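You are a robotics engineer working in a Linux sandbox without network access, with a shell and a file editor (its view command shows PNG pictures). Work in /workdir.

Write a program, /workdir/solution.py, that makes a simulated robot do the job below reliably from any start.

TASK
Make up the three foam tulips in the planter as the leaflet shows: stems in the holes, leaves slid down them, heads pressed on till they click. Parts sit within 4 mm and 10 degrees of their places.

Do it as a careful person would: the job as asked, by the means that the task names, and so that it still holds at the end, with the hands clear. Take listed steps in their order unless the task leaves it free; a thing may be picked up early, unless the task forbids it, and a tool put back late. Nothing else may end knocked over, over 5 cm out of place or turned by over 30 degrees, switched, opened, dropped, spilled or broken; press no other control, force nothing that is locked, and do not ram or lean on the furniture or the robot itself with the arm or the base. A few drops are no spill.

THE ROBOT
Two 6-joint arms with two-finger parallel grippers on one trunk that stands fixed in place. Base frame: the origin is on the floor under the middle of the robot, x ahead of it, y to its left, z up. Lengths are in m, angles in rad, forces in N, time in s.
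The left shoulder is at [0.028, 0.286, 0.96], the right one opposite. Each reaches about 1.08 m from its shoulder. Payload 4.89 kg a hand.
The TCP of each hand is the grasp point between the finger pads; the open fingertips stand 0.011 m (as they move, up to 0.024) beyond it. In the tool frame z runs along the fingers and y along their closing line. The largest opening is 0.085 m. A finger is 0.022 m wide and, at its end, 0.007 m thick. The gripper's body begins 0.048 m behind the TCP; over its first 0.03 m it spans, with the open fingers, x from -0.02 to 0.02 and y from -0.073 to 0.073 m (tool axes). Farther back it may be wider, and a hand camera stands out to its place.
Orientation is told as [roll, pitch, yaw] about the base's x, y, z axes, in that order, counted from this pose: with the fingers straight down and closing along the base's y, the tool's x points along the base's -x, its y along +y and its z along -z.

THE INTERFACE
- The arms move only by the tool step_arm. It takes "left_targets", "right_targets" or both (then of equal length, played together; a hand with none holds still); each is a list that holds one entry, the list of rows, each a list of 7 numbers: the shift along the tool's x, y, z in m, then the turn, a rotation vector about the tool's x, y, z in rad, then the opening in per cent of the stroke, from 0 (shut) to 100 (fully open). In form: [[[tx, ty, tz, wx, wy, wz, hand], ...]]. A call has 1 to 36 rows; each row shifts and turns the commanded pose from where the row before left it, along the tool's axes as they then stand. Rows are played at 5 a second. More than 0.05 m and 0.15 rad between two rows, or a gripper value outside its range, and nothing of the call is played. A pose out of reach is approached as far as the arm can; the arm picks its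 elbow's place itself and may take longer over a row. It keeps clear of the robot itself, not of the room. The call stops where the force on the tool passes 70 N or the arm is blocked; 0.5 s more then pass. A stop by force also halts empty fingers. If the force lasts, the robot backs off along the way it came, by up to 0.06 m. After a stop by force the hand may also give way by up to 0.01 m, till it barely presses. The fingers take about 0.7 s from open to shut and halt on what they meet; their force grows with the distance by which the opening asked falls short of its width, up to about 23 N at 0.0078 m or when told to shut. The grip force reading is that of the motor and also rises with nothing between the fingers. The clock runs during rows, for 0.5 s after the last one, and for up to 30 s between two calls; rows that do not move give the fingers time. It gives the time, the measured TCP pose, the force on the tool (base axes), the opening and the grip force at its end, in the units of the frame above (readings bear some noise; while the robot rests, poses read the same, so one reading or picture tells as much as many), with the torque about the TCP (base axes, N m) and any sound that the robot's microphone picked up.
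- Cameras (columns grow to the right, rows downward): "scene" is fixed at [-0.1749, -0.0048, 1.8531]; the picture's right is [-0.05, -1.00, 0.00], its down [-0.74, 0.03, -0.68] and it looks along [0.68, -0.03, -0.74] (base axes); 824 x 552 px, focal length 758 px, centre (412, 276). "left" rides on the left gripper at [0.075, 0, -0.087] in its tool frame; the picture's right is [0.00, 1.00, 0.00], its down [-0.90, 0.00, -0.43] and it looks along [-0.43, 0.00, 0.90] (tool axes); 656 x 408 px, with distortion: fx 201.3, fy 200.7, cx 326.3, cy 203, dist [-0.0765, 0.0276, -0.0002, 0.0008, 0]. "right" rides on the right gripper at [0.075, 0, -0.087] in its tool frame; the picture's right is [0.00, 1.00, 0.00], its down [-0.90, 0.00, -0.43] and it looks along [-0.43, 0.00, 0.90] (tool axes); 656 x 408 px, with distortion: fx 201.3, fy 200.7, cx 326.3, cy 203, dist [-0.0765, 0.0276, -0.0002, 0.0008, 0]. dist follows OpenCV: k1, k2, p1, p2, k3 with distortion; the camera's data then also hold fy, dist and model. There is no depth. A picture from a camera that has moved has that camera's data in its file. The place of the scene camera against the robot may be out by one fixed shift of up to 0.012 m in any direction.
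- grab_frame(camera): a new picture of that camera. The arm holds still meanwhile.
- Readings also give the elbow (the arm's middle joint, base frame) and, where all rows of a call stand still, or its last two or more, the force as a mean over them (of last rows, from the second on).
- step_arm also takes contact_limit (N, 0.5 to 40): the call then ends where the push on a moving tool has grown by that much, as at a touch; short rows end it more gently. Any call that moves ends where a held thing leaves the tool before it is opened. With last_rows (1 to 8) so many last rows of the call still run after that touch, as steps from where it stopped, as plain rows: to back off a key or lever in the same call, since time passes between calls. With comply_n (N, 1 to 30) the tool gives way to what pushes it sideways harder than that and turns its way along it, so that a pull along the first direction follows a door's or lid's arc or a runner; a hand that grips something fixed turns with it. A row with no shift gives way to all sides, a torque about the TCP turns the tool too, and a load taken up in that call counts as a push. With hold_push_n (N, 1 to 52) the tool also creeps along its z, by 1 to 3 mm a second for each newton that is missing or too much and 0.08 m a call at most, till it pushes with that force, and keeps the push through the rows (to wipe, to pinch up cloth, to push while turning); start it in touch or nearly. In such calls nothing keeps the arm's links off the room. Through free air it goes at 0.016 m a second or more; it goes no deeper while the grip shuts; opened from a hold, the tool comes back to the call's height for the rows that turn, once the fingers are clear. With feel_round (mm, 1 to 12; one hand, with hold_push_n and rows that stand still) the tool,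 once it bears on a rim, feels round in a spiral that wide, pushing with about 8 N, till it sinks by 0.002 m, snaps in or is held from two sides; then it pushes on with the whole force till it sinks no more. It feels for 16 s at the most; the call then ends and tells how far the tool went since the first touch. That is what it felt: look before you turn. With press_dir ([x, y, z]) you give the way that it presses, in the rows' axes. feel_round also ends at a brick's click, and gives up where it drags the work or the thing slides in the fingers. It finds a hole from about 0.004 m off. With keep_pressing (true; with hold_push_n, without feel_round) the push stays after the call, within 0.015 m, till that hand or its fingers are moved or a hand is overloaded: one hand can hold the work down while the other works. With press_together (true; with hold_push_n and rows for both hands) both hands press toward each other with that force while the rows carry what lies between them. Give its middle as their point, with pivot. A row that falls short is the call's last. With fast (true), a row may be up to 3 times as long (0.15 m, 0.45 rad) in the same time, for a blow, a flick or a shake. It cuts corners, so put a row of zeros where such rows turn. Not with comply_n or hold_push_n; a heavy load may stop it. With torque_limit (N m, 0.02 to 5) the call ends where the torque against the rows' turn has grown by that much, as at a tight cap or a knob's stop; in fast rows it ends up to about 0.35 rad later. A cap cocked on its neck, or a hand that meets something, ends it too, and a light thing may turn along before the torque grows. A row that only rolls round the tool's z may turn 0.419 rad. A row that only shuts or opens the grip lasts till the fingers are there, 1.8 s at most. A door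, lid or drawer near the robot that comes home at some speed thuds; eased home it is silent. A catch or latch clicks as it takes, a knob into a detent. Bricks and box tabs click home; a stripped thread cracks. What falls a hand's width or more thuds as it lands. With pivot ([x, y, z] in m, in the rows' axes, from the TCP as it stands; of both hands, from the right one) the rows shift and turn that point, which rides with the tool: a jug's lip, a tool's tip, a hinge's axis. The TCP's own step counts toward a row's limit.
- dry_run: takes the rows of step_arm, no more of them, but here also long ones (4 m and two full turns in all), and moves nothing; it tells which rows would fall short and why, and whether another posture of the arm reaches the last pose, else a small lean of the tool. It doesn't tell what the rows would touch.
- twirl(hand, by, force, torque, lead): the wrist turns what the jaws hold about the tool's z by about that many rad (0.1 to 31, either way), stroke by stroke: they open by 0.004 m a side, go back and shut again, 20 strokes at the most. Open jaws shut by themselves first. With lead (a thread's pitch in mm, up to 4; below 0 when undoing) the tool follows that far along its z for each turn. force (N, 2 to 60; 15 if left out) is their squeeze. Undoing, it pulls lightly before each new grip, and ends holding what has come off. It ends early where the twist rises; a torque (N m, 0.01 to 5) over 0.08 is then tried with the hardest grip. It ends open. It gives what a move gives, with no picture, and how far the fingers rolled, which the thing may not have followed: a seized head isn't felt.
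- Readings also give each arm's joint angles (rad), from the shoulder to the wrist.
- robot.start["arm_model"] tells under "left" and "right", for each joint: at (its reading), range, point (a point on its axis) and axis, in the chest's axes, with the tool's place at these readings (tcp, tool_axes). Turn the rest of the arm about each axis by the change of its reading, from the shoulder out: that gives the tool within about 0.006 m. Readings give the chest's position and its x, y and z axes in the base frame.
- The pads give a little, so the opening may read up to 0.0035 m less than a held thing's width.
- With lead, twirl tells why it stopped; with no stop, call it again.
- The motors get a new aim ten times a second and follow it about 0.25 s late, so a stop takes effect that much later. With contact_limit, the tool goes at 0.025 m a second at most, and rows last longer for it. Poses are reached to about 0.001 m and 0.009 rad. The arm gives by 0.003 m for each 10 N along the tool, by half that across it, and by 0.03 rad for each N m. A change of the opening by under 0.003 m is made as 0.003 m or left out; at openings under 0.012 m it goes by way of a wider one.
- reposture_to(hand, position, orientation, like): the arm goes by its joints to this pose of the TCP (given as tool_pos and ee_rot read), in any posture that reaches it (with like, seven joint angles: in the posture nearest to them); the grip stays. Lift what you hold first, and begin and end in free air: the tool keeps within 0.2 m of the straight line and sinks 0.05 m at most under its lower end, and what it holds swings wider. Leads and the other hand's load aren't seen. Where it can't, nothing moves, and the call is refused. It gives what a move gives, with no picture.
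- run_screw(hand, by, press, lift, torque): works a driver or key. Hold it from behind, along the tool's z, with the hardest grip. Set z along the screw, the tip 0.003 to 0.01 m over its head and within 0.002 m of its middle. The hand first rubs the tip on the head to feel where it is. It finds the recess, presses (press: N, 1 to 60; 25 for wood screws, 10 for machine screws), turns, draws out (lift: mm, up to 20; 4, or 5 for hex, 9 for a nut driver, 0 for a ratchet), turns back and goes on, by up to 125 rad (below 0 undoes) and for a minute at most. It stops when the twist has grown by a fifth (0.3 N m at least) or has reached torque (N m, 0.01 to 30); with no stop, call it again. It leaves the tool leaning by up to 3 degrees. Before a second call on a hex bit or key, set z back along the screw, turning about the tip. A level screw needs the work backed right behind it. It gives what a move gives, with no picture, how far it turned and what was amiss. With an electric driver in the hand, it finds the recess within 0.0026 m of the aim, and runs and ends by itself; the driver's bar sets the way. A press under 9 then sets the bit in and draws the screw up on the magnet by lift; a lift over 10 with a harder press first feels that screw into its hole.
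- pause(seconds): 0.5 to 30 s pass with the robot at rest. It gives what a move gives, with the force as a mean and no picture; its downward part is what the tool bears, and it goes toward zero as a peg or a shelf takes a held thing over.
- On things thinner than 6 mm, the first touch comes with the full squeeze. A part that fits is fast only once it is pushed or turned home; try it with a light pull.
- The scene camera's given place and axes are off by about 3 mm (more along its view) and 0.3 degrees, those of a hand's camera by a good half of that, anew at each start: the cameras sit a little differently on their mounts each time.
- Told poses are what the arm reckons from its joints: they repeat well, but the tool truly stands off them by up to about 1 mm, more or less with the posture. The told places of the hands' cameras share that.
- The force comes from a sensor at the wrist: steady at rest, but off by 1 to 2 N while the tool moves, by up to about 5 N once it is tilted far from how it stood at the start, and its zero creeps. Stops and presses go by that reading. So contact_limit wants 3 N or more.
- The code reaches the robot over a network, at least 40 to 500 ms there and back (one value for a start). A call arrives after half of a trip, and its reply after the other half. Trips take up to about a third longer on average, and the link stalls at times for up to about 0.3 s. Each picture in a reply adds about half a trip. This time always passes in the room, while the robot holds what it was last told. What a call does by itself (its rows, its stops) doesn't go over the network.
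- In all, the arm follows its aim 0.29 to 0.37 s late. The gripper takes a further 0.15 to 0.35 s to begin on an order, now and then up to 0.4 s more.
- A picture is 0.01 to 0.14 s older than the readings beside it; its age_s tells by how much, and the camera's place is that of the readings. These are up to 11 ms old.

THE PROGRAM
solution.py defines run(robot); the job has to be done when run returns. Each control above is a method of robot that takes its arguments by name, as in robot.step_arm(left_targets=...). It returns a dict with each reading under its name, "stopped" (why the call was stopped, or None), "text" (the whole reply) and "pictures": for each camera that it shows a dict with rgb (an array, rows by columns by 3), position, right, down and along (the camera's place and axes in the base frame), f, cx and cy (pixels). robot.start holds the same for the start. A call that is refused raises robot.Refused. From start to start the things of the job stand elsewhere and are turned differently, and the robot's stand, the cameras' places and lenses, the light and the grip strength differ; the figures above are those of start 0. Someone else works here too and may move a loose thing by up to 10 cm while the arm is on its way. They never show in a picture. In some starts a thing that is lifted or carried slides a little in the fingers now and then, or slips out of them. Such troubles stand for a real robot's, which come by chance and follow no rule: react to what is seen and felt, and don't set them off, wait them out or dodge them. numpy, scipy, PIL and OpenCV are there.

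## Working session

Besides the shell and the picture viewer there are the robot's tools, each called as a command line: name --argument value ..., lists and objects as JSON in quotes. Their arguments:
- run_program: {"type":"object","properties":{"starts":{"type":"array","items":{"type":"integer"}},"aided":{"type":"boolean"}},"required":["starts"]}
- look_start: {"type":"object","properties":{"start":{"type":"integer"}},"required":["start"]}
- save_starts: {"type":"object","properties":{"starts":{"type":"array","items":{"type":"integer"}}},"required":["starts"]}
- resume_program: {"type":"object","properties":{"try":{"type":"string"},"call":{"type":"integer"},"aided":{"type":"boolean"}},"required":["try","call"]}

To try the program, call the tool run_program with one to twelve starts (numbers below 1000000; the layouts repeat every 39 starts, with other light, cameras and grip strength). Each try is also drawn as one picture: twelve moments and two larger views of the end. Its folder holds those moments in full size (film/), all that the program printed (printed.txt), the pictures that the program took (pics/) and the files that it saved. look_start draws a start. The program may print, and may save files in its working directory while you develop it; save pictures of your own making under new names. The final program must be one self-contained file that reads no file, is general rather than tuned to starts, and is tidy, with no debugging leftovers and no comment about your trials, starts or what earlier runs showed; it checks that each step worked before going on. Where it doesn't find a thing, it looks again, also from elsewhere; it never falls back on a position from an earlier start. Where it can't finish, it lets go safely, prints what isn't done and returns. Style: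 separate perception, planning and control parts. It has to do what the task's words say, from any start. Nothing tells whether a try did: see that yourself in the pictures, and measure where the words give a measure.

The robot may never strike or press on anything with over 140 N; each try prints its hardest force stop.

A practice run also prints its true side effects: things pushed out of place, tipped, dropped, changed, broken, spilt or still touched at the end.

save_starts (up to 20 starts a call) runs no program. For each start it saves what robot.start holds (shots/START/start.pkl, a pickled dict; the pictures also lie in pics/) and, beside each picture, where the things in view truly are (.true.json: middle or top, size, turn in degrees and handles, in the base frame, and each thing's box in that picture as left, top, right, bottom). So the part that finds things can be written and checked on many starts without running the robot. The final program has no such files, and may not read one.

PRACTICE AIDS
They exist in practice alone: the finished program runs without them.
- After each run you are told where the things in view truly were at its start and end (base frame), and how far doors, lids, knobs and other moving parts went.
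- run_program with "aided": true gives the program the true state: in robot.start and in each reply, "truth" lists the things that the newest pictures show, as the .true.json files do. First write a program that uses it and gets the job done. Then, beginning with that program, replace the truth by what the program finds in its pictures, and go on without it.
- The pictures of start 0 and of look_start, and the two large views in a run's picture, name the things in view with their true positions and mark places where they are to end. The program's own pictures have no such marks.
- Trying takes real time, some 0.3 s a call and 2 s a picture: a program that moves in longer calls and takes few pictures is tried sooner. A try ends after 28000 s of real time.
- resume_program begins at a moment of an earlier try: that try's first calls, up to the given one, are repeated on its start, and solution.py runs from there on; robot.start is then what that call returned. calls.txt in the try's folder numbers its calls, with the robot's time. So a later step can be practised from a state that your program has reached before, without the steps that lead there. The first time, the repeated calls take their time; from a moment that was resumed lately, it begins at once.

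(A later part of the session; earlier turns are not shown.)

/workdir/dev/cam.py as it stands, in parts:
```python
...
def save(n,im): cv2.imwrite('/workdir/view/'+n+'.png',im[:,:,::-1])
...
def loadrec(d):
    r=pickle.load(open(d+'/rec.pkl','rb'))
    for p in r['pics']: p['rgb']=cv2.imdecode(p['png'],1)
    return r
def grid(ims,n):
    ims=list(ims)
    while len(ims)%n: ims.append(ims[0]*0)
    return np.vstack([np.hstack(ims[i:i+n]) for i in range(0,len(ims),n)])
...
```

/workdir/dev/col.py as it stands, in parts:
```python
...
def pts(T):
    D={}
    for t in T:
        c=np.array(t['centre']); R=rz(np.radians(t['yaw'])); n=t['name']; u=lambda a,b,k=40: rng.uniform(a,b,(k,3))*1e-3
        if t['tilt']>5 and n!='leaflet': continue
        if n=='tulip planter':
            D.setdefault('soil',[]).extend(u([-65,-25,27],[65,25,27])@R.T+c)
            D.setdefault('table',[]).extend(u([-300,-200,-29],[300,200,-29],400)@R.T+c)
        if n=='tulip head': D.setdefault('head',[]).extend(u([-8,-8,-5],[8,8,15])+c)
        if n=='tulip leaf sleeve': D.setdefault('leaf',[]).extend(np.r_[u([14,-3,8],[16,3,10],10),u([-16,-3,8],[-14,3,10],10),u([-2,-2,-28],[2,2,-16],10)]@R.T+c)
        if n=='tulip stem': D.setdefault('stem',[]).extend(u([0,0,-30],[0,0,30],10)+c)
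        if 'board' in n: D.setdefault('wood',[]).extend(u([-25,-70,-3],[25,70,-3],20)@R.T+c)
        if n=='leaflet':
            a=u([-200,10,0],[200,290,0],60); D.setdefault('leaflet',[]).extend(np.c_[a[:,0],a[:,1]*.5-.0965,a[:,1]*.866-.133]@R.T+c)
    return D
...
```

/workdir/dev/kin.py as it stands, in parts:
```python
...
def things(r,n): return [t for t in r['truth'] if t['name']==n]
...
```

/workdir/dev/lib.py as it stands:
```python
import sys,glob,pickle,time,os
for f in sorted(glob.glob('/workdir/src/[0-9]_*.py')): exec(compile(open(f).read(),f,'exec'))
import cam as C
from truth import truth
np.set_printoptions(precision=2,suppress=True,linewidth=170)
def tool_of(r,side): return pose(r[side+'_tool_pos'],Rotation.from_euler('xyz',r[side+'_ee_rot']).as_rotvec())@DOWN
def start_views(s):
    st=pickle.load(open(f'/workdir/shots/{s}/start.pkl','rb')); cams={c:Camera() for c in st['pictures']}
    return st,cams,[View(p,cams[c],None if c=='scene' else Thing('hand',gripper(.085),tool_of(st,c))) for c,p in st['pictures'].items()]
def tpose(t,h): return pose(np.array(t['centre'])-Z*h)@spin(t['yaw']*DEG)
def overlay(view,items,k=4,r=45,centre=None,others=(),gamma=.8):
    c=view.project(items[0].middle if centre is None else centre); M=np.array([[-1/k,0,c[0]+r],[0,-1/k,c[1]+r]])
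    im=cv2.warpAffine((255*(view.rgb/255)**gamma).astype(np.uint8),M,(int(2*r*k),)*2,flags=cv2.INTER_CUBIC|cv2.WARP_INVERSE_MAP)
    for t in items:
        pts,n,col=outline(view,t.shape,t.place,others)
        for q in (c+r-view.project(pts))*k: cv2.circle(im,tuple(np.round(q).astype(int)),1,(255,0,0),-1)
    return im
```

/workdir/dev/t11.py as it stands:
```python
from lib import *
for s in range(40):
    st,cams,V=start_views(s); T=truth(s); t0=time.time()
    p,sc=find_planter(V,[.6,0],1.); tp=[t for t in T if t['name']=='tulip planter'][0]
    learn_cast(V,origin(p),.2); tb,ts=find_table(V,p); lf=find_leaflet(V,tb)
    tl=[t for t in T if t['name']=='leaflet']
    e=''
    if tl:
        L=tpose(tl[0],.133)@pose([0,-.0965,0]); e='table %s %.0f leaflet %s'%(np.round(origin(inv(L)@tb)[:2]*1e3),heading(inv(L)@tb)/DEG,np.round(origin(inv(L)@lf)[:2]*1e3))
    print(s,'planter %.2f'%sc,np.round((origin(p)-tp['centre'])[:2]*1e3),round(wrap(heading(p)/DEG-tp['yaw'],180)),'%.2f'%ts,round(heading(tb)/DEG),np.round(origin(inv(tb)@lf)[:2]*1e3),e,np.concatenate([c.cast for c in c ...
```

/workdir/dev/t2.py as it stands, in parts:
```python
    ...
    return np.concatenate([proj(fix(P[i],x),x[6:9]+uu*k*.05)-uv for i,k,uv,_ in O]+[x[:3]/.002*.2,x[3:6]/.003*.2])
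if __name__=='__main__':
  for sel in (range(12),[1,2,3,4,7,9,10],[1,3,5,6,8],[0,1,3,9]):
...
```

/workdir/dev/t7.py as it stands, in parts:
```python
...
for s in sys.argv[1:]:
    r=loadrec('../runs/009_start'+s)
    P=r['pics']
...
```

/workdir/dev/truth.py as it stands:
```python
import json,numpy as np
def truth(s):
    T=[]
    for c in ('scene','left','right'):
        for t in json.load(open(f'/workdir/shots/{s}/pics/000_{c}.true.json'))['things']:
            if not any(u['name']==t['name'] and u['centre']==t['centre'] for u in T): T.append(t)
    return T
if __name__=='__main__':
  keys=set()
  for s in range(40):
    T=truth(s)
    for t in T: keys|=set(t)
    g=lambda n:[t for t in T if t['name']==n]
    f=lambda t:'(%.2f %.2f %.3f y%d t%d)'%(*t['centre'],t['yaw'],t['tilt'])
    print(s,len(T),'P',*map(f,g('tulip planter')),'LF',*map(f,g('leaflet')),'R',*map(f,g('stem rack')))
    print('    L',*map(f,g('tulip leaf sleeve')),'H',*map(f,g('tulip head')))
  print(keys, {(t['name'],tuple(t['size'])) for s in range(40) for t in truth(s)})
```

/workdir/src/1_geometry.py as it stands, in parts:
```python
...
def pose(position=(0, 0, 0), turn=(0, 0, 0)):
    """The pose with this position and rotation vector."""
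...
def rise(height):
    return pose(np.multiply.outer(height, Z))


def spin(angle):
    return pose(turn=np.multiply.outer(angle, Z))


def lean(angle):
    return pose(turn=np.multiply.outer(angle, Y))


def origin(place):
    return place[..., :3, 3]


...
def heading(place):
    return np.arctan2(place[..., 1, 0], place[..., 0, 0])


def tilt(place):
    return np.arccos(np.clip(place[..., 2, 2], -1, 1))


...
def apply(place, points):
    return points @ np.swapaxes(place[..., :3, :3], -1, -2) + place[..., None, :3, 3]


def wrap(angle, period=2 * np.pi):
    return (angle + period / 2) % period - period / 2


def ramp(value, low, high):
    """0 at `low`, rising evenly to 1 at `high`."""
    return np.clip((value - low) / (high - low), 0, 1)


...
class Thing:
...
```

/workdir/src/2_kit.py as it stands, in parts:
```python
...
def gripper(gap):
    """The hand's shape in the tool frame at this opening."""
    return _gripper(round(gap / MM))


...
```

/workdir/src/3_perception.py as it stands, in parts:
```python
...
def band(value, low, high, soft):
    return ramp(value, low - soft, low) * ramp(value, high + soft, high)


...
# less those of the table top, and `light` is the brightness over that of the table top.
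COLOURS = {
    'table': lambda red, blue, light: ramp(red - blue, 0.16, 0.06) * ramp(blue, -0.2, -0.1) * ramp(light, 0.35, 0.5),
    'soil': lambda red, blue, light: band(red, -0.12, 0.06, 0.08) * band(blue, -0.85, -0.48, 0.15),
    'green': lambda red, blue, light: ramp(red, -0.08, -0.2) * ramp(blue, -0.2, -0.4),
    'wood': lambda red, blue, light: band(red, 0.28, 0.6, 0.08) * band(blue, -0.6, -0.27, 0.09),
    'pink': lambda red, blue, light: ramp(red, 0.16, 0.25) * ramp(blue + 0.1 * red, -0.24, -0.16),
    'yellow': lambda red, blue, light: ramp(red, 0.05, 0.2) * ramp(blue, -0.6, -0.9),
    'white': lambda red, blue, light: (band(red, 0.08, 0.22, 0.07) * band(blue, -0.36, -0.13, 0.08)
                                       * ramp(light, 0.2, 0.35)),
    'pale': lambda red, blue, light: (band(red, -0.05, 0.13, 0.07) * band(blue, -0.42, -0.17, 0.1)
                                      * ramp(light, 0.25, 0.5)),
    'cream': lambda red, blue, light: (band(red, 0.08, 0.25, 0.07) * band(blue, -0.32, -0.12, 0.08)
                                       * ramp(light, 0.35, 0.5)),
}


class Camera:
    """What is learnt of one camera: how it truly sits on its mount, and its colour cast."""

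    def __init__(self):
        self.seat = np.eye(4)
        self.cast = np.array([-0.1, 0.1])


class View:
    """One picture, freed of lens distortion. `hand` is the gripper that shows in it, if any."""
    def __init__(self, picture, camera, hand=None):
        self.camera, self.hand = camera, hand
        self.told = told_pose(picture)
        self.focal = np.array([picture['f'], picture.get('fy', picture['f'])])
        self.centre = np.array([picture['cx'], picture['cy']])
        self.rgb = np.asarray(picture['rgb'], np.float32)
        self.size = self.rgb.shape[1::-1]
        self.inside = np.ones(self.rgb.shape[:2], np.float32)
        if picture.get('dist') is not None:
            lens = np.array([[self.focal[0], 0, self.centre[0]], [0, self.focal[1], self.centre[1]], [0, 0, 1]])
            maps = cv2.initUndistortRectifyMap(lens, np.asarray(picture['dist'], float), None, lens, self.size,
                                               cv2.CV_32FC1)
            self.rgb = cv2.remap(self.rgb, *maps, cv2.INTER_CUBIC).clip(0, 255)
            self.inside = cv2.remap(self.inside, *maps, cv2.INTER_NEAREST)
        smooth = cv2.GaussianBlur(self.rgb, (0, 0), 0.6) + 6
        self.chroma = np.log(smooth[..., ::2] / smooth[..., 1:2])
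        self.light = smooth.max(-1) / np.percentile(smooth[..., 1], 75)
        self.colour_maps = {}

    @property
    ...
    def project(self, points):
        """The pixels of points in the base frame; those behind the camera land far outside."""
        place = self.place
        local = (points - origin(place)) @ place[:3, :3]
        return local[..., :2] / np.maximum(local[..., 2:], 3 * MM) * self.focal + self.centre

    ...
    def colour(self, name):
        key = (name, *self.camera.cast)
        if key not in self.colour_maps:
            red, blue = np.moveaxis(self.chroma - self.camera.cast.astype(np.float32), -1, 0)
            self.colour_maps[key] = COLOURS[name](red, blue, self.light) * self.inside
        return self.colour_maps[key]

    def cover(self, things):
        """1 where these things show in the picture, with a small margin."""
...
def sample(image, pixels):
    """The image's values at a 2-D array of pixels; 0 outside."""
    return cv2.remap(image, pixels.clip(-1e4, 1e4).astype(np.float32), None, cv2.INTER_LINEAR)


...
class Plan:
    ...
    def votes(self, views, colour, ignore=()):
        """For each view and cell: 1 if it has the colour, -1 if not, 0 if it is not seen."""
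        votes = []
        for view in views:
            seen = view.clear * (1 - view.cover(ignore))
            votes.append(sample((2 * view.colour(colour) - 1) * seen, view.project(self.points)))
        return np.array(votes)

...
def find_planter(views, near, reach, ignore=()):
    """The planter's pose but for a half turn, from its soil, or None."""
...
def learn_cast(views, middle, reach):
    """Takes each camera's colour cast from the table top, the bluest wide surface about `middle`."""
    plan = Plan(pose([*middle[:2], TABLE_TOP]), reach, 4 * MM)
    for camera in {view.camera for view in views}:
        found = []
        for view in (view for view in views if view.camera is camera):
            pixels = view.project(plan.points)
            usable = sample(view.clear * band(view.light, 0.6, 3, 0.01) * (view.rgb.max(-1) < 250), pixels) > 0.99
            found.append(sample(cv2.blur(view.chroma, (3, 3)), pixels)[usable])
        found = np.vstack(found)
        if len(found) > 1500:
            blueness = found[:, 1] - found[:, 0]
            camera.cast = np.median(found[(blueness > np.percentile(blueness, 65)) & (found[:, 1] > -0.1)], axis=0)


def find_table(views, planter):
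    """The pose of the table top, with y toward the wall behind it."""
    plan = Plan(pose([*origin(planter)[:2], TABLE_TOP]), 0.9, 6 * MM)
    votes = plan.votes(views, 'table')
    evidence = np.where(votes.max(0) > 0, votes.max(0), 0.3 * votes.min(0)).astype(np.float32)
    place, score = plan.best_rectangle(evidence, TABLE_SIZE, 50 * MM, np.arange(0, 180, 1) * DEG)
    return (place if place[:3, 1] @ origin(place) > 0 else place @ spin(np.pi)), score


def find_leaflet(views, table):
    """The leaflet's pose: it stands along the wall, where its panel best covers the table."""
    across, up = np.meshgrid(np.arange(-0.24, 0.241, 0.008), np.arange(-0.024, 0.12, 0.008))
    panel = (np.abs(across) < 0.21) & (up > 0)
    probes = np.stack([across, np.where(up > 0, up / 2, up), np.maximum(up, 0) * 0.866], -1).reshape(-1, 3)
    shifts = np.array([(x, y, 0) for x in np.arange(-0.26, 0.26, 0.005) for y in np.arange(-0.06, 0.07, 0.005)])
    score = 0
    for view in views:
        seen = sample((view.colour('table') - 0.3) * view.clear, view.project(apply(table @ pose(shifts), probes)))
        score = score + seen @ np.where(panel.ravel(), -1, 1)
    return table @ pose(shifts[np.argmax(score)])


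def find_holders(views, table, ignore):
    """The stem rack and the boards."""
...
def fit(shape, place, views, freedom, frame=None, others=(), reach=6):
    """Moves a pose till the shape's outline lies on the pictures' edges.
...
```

View /workdir/view/a.png

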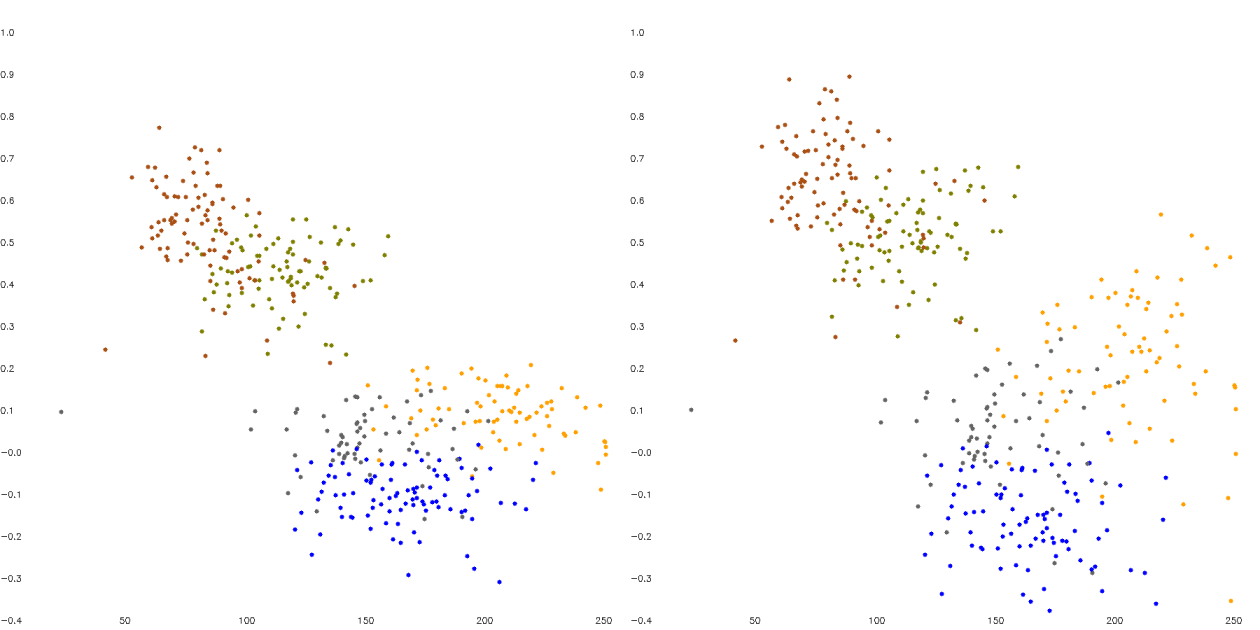

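```bash
cd /workdir/src; python - <<'E'
s=open('3_perception.py').read()
a=s.index("COLOURS = {"); b=s.index("class Camera")
s=s[:a]+'''COLOURS = {
    'table': lambda red, blue, light: ramp(red - blue, 0.1, 0.04) * ramp(blue, -0.15, -0.08) * ramp(light, 0.35, 0.5),
    'soil': lambda red, blue, light: band(red, -0.14, 0.04, 0.07) * band(blue, -0.8, -0.48, 0.15),
    'green': lambda red, blue, light: ramp(red, -0.1, -0.2) * ramp(blue, -0.15, -0.35),
    'wood': lambda red, blue, light: band(red, 0.22, 0.55, 0.07) * band(blue, -0.6, -0.22, 0.07),
    'pink': lambda red, blue, light: ramp(red, 0.12, 0.2) * ramp(blue + 0.2 * red, -0.15, -0.08),
    'yellow': lambda red, blue, light: ramp(red, 0.02, 0.15) * ramp(blue, -0.6, -0.9),
    'white': lambda red, blue, light: (band(red, 0.04, 0.15, 0.06) * band(blue, -0.32, -0.1, 0.06)
                                       * ramp(light, 0.2, 0.35)),
    'pale': lambda red, blue, light: (band(red, -0.07, 0.08, 0.06) * band(blue, -0.4, -0.14, 0.08)
                                      * ramp(light, 0.25, 0.5)),
}
LIGHT_COLOURS = ('table', 'white', 'pale')


'''+s[b:]
s=s.replace("""            self.colour_maps[key] = COLOURS[name](red, blue, self.light) * self.inside
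""","""            fits = COLOURS[name](red, blue, self.light)
            if name in LIGHT_COLOURS:
                fits += (0.5 - fits) * self.glare
            self.colour_maps[key] = fits * self.inside
""")
s=s.replace("""        self.colour_maps = {}
""","""        self.glare = ramp(smooth[..., 1], 238, 254)
        self.colour_maps = {}
""")
s=s.replace("(view.rgb.max(-1) < 250)","(1 - view.glare)")
s=s.replace("self.cast = np.array([-0.1, 0.1])","self.cast = np.array([-0.05, 0.05])")
s=s.replace("""    evidence = np.where(votes.max(0) > 0, votes.max(0), 0.3 * votes.min(0)).astype(np.float32)
""","""    evidence = np.where(votes > 0, votes, 0.4 * votes).sum(0).clip(-0.5, 1)
""")
s=s.replace("(view.colour('table') - 0.3)","(view.colour('table') - 0.5)")
s+='''# --- Loose parts ---------------------------------------------------------------------------------

@functools.cache
def probes(shape):
    """Points spread through a part's body, by colour."""
    rng = np.random.default_rng(0)
    found = {}
    for colour in dict.fromkeys(shape.colours):
        hulls = [hull for hull, own in zip(shape.hulls, shape.colours) if own == colour]
        areas = np.array([hull.area for hull in hulls])
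        points = []
        for hull in rng.choice(hulls, 400, p=areas / areas.sum()):
            corners = hull.points[rng.choice(len(hull.points), 3, replace=False)]
            points.append(0.85 * rng.dirichlet([0.5] * 3) @ corners + 0.15 * hull.points.mean(0))
        points, chosen = np.array(points), [0]
        while len(chosen) < 6 + 30 * areas.sum() / sum(hull.area for hull in shape.hulls):
            chosen.append(np.argmax(norm(points[:, None] - points[chosen]).min(1)))
        found[colour] = points[chosen]
    return found


class Search:
    """Looks for one kind of part in a set of views, leaving aside what the `known` things explain."""

    def __init__(self, shape, views, known):
        self.shape, self.views, self.known = shape, views, known
        self.rng = np.random.default_rng(0)
        self.probes = probes(shape)
        self.main = max(self.probes, key=lambda colour: len(self.probes[colour]))
        self.maps = [self._evidence(view) for view in views]

    def _evidence(self, view):
        seen = view.clear * (1 - view.cover(self.known))
        main = view.colour(self.main)
        # A small piece may be hidden by the main one, so that colour counts as no evidence against it.
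        return {colour: (2 * np.maximum(view.colour(colour), 0.5 * main) - 1) * seen for colour in self.probes}

    def score(self, places):
        """How well each pose is borne out by the pictures, from -1 to 1."""
        total, seen = 0, 0
        for colour, points in self.probes.items():
            points = apply(places, points)
            for view, maps in zip(self.views, self.maps):
                values = sample(maps[colour], view.project(points))
                total, seen = total + values.sum(1), seen + (values != 0).sum(1)
        return total / (seen + 25)

    def guesses(self, turns, heights):
        """Poses with these turns and heights of the lowest point, each put under a pixel of the part's colour."""
        points = self.probes[self.main]
        seeds = [(origin(view.place), view.rays(np.argwhere(maps[self.main] > 0.4)[:, ::-1]))
                 for view, maps in zip(self.views, self.maps)]
        eyes = np.concatenate([np.tile(eye, (len(rays), 1)) for eye, rays in seeds])
        rays = np.concatenate([rays for _, rays in seeds])
        eyes, rays = eyes[rays[:, 2] < -0.2], rays[rays[:, 2] < -0.2]
        if not len(rays):
            return turns[:0]
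        pick = self.rng.choice(len(rays), len(turns))
        probe = np.einsum('nij,nj->ni', turns[:, :3, :3], self.rng.choice(points, len(turns)))
        foot = heights - (turns[:, 2, :3] @ np.vstack(self.shape.corners).T).min(1)
        hit = eyes[pick] + rays[pick] * ((foot + probe[:, 2] - eyes[pick, 2]) / rays[pick, 2])[:, None]
        return pose(hit - probe) @ turns

    def improve(self, places, freedom):
        """Shakes each pose about its middle, ever more gently, keeping what scores better."""
        middle = pose(self.shape.middle)
        for scale in (1, 1, 0.7, 0.5, 0.35, 0.25):
            change = self.rng.normal(size=(len(places), 40, 6)) * freedom * scale
            change[:, 0] = 0
            centres = pose(origin(places @ middle))[:, None]
            tries = centres @ pose(change[..., :3], change[..., 3:]) @ inv(centres) @ places[:, None]
            scores = self.score(tries.reshape(-1, 4, 4)).reshape(len(places), -1)
            places = tries[np.arange(len(places)), scores.argmax(1)]
        return places, scores.max(1)

    def candidates(self, allowed):
        """The best poses, standing or lying, whose middles pass the test `allowed`, as (score, pose)."""
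        count, rng, found = 12000, self.rng, []
        yaws, rolls = spin(rng.uniform(0, 2 * np.pi, (2, count)))
        for turns, heights, freedom in (
                (yaws, rng.uniform(0, 12 * MM, count), [3 * MM, 3 * MM, 3 * MM, 0, 0, 0.3]),
                (yaws @ lean(rng.normal(88, 12, count) * DEG) @ rolls, rng.exponential(8 * MM, count),
                 [3 * MM, 3 * MM, 3 * MM, 0.15, 0.15, 0.15])):
            places = self.guesses(turns, TABLE_TOP + heights)
            places = places[allowed(origin(places @ pose(self.shape.middle)))]
            if len(places):
                places = places[np.argsort(-self.score(places))]
                places, scores = self.improve(self._spread(places[:600], 12 * MM, 30), np.array(freedom))
                places = self._spread(places[np.argsort(-scores)], 25 * MM, 4)
                found += zip(self.score(places), places)
        return sorted(found, key=lambda entry: -entry[0])

    def _spread(self, places, apart, most):
        feet, kept = origin(places), []
        for i, foot in enumerate(feet):
            if len(kept) < most and all(norm(foot - feet[k]) > apart for k in kept):
                kept.append(i)
        return places[kept]


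def settle(shape, place, views, others):
    """The exact pose of a loose part that is near `place`, and the share of its outline found."""
    if tilt(place) < 12 * DEG:
        upright = at(origin(place), spin(heading(place)))
        return fit(shape, upright, views, [8 * MM, 8 * MM, 4 * MM, 1.5 * DEG, 1.5 * DEG, 0.3], others=others)
    frame = pose(origin(place @ pose(shape.middle)))
    return fit(shape, place, views, [8 * MM, 8 * MM, 4 * MM, 0.2, 0.2, 0.3], frame, others)


def find_parts(name, views, known, allowed, most):
    """Up to `most` parts of one kind, leaving aside the `known` things."""
    shape, found = PARTS[name], []
    search = Search(shape, views, known)
    rated = []
    for score, place in search.candidates(allowed):
        if score > 0.05:
            place, quality = settle(shape, place, views, known)
            rated.append((search.score(place[None])[0], quality, place))
    return sorted(rated, key=lambda entry: -entry[0] - entry[1])


'''
open('3_perception.py','w').write(s)
E
cd ../dev; python t11.py | awk '{print $1,$3,$7,$8,$9,$10,$11,$12,$13,$14,$15,$16,$17,$18}' | cut -c1-80 | column -c 200
cat > t14.py <<'E'
from lib import *
H={'tulip stem':.07,'tulip leaf sleeve':.0375,'tulip head':.03}
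def recviews(d):
    r=C.loadrec(d); cams={c:Camera() for c in('scene','left','right')}; V=[]; T=[]
    for p in r['pics']:
        hand=None
        if p['side']!='scene':
            if 'tp' in p: t=pose(p['tp']); t[:3,:3]=p['tR']
            else: t=tool_of(r['start'],p['side'])
            hand=Thing('hand',gripper(p.get('gap',.085)),t)
        v=View(p,cams[p['side']],hand); v.tag=p['tag']; v.side=p['side']; V.append(v)
        for t in p['truth'] or []:
            if not any(u['name']==t['name'] and norm(np.subtract(u['centre'],t['centre']))<.01 for u in T): T.append(t)
    return r,cams,V,T
if __name__=='__main__':
  for s in sys.argv[1:]:
    r,cams,V,T=recviews('../runs/009_start'+s); t0=time.time()
    p,sc=find_planter(V[:3],[.6,0],1.); learn_cast(V,origin(p),.2); tb,ts=find_table(V[:7],p); lf=find_leaflet(V[:7],tb)
    V=[v for v in V if v.tag!='start']
    p,q=fit(SOIL,p,V,[.01,.01,0.0001,1e-4,1e-4,.1])
    known=[Thing('planter',PLANTER,p),Thing('leaflet',LEAFLET,lf)]
    print(s,'planter q %.2f'%q,[ (np.round((origin(p)-t['centre'])[:2]*1e3,1),round(wrap(heading(p)/DEG-t['yaw'],180),1)) for t in T if t['name']=='tulip planter'],'%.1fs'%(time.time()-t0))
    for h in find_holders(V,tb,known):
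        t=min(T,key=lambda t:norm(np.subtract(t['centre'],h.middle))); print('  ',h.name,t['name'],np.round((h.middle-t['centre'])[:2]*1e3),round(wrap(heading(h.place)/DEG-t['yaw']-90,180)),end='')
    print()
    allowed=lambda P:(np.abs(apply(inv(tb),P)[:,:2])<np.array(TABLE_SIZE)/2).all(1)
    for n in PARTS:
        t0=time.time(); F=find_parts(n,V,known,allowed,3); out=[]
        for sc,q,pl in F[:5]:
            m=origin(pl@rise({'stem':.07,'leaf':.0375}.get(n,.03))); t=min(T,key=lambda t:norm(np.subtract(t['centre'],m)))
            out.append('%.2f/%.2f %s e%.0f t%d/%d'%(sc,q,t['name'][6:10],norm(m-t['centre'])*1e3,tilt(pl)/DEG,t['tilt'])+(' y%d'%wrap(heading(pl)/DEG-t['yaw'],180) if n=='leaf' and t['tilt']<20 else ''))
        print('  ',n,'%.1fs'%(time.time()-t0),' | '.join(out))
E
python t14.py 41 58 46
```

```text
41 planter q 0.40 [(array([ 2.9, -0.3]), np.float64(0.1))] 1.9s
   rack stem rack [-3.  3.] -1   board flower board [ 6. -3.] 2   board leaf board [  5. -11.] -1
   stem 1.0s 0.24/0.63 stem e6 t0/1 | 0.19/0.28 leaf e33 t37/0 | 0.29/0.13 leaf e10 t123/0 | 0.22/0.14 leaf e20 t59/0 | 0.22/0.14 leaf e23 t0/0
   leaf 1.7s 0.45/0.75 leaf e6 t0/0 y0 | 0.32/0.59 leaf e7 t0/0 y0 | 0.04/0.69 leaf e7 t0/0 y3 | 0.43/0.27 leaf e8 t113/0 y-15 | 0.44/0.26 leaf e11 t148/0 y-13
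   pink 0.6s 0.74/0.59 head e6 t2/0 | 0.74/0.59 head e6 t1/0 | 0.68/0.54 head e7 t14/0 | 0.74/0.34 head e9 t170/0 | 0.47/0.30 head e8 t90/0
   yellow 0.9s 0.71/0.73 head e8 t0/0 | 0.70/0.71 head e8 t6/0 | 0.81/0.49 head e7 t158/0
   white 0.8s 0.76/0.06 head e129 t94/0 | 0.78/0.03 head e178 t85/0 | 0.75/0.05 stem e225 t87/1 | 0.74/0.06 stem e219 t0/1 | 0.75/0.05 stem e192 t101/1
58 planter q 0.76 [(array([-1.3,  0.4]), np.float64(0.4))] 2.0s
   rack stem rack [-0.  1.] 0   board flower board [-3. -8.] 0   board leaf board [-6. -8.] 0
   stem 1.1s 0.26/0.62 stem e1 t2/1 | 0.53/0.12 leaf e20 t0/0 | 0.49/0.15 leaf e12 t24/0 | 0.44/0.19 leaf e10 t125/0 | 0.31/0.24 leaf e27 t1/0
   leaf 2.0s 0.64/0.91 leaf e4 t1/0 y0 | 0.44/0.86 leaf e3 t0/0 y0 | 0.52/0.39 leaf e27 t66/0 y10 | 0.53/0.31 leaf e13 t131/0 y-17 | 0.46/0.34 leaf e6 t85/0 y-41
   pink 0.7s 0.26/0.56 head e3 t1/0 | 0.35/0.24 stem e159 t50/1 | 0.40/0.12 stem e167 t0/1 | 0.32/0.14 stem e166 t115/1 | 0.33/0.11 stem e162 t120/1
   yellow 1.0s 0.76/0.64 head e4 t1/0 | 0.76/0.62 head e4 t2/0 | 0.77/0.46 head e10 t177/0 | 0.67/0.31 head e6 t32/0 | 0.48/0.30 head e12 t155/0
   white 1.0s 0.80/0.07 stem e223 t92/1 | 0.79/0.06 ack e193 t105/0 | 0.76/0.06 stem e235 t59/1 | 0.74/0.07 ack e194 t0/0 | 0.74/0.06 stem e217 t0/1
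46 planter q 0.53 [(array([-2. , -1.9]), np.float64(-0.1))] 2.3s
   rack stem rack [-10.   5.] 1   board leaf board [  1. -10.] -1   board flower board [-1. -4.] 0
   stem 0.8s 0.49/0.15 leaf e18 t0/0 | 0.35/0.09 leaf e41 t2/0 | 0.23/0.13 leaf e34 t153/0 | 0.24/0.10 leaf e20 t44/0 | 0.26/0.07 leaf e36 t46/0
   leaf 1.6s 0.61/0.70 leaf e4 t0/0 y0 | 0.38/0.35 leaf e14 t41/0 y3 | 0.38/0.31 leaf e8 t18/0 y-1 | 0.41/0.26 leaf e7 t137/0 y-2 | 0.38/0.22 leaf e2 t145/0 y-4
   pink 0.8s 0.67/0.70 head e6 t0/0 | 0.65/0.70 head e6 t0/0 | 0.65/0.42 head e7 t177/0 | 0.59/0.28 stem e220 t44/1 | 0.50/0.19 stem e208 t72/1
   yellow 0.8s 0.41/0.73 head e5 t0/0 | 0.42/0.67 head e5 t18/0 | 0.41/0.44 head e8 t140/0 | 0.24/0.54 head e14 t91/0 | 0.29/0.47 head e4 t77/0
   white 0.6s 0.81/0.16 head e140 t100/0 | 0.81/0.08 head e140 t122/0 | 0.79/0.07 stem e230 t110/1 | 0.80/0.06 head e134 t0/0 | 0.81/0.03 head e134 t139/0bash: column: command not found
```

```bash
cd /workdir/dev; cat > t15.py <<'E'
from t14 import *
ims=[]
for s,k in (('41',4),('58',4),('46',4),('58',6),('45',5),('62',4)):
    r,cams,V,T=recviews('../runs/009_start'+s)
    p,sc=find_planter(V[:3],[.6,0],1.); learn_cast(V,origin(p),.2); v=V[k]; print(s,v.camera.cast)
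    f=lambda a:a[::-1,::-1][150:]
    ims.append(f(v.rgb).astype(np.uint8))
    ims.append(f(np.dstack([v.colour('pink')+v.colour('yellow'),v.colour('green')+v.colour('yellow'),v.colour('white')]).clip(0,1)*255).astype(np.uint8))
    ims.append(f(np.dstack([v.colour('wood'),v.colour('soil')*.5+v.colour('pale'),v.colour('table')]).clip(0,1)*255).astype(np.uint8))
C.save('a',C.grid(ims,3))
E
python t15.py;python t11.py | awk '{print $1,$3,$7,$8,$9,$10,$11,$12,$13,$14,$15,$16,$17,$18}' | cut -c1-70 | paste - -
```

```text
41 [-0.15  0.14]
58 [0.   0.01]
46 [-0.04  0.05]
58 [0.   0.01]
45 [ 0.04 -0.02]
62 [-0.1   0.09]
0 0.88 0.36 -45 [-65. 10.] table [ 57. -15.] -1 leaflet [-8. -4.]	1 0.89 -1 0.42 -45 [55. 25.] [-0.1 0.06 -0.06 0.07 0. -0.01] 0.9s
2 0.93 -1 0.42 -45 [65. 25.] table [-60. -25.] 1 leaflet [4. 2.]	3 0.92 0.37 -45 [45. 30.] table [-52. -32.] -1 leaflet [-6. -2.] [
4 0.75 0.43 -45 [100. 35.] [-0.02 0.03 -0.03 0.04 -0.06 0.04] 1.0s 	5 0.76 0.42 -45 [30. 25.] table [-30. -27.] -0 leaflet [ 0. -2.]
6 0.93 0.42 -45 [65. 25.] [-0.07 0.05 -0.07 0.06 -0.03 0.04] 1.1s 	7 0.92 0.40 -45 [50. 20.] table [-48. -23.] 2 leaflet [ 2. -1.]
8 0.93 0.36 -45 [35. 30.] table [-38. -34.] -0 leaflet [-3. -4.] [-0.0	9 0.83 0.40 -45 [40. 10.] table [-44. -13.] -0 leaflet [-4. -3.] [-0.0
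10 0.93 0.40 -45 [40. 20.] [-0.06 0.02 -0.11 0.07 -0.07 0.05] 1.2s 	11 0.88 0.43 -45 [30. 25.] table [-35. -29.] -0 leaflet [-5. -4.] [-0.
12 0.87 0.41 -45 [30. 25.] table [-35. -28.] -0 leaflet [-5. -3.] [-0.	13 0.91 -2 0.39 -45 [30. 15.] table [-28. -19.] 1 leaflet [ 1.
14 0.84 0.38 -45 [30. 25.] table [-39. -26.] -0 leaflet [-9. -1.] [-0.	15 0.90 0.40 -45 [60. 30.] table [-66. -20.] -1 leaflet [-5. 8.] [-0.0
16 0.81 0.42 -46 [40. 35.] table [-39. -38.] -0 leaflet [ 1. -3.]	17 0.92 0.35 -45 [-30. 30.] table [ 33. -34.] 1 leaflet [ 2.
18 0.82 0.42 -46 [50. 35.] table [-60. -37.] -1 leaflet [-10. -3.] [-0	19 0.65 0.39 -90 [85. 20.] [-0.08 0.1 -0.07 0.1 -0.06 0.09] 0.9s 
20 0.89 0.41 -45 [65. 20.] table [-67. -30.] -1 leaflet [ -1. -11.]	21 0.71 0.38 0 [20. 10.] table [-22. -12.] -1 leaflet [-2. -2.] [-0.17
22 0.91 -1 0.39 -45 [-15. 25.] table [-24. -24.] -1 leaflet [-39. 1.]	23 0.77 0.40 -90 [20. 15.] [ 0.01 0. -0.02 0.05 -0.03 0.01] 1.4s
24 0.88 0.44 -46 [20. 20.] table [-37. -26.] -1 leaflet [-17. -6.] [-0	25 0.81 0.36 -46 [-40. 25.] table [ 24. -33.] -1 leaflet [-16. -8.]
26 0.81 0.39 -45 [30. 35.] table [-29. -31.] -0 leaflet [1. 4.] [-0.03	27 0.84 0.41 -45 [20. 25.] table [-28. -29.] -0 leaflet [-8. -4.] [-0.
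28 0.92 0.40 -45 [30. 20.] table [-29. -20.] -0 leaflet [1. 0.] [-0.	29 0.89 0.40 -45 [25. 15.] table [-16. -23.] 1 leaflet [ 9. -7.]
30 0.89 0.37 -45 [60. 20.] table [-62. -16.] 1 leaflet [-2. 5.] [-0.08	31 0.81 0.38 -45 [30. 20.] [-0.05 0.06 -0.09 0.09 -0.06 0.08] 1.7s 
32 0.95 0.38 -45 [30. 25.] table [-33. -28.] -0 leaflet [-3. -3.] [-0.	33 0.95 0.41 -45 [45. 30.] table [-40. -31.] 1 leaflet [ 4. -0.]
34 0.95 0 0.41 -46 [65. 25.] table [-68. -29.] -0 leaflet [-3. -4.]	35 0.95 0.36 -45 [15. 40.] [-0.04 0.03 -0.01 0.02 -0.01 -0.01] 1.0s 
36 0.90 2 0.40 -45 [25. 25.] table [-26. -26.] -0 leaflet [-1. -1.]	37 0.87 0.43 -45 [35. 25.] [-0.11 0.12 -0.1 0.11 -0.11 0.1 ] 1.3s
38 0.89 0.36 -46 [10. 25.] table [-12. -25.] 1 leaflet [-3. 0.] [-0.04	39 0.86 -1 0.39 -45 [-70. 15.] table [ 66. -16.] -1 leaflet [-3.
```

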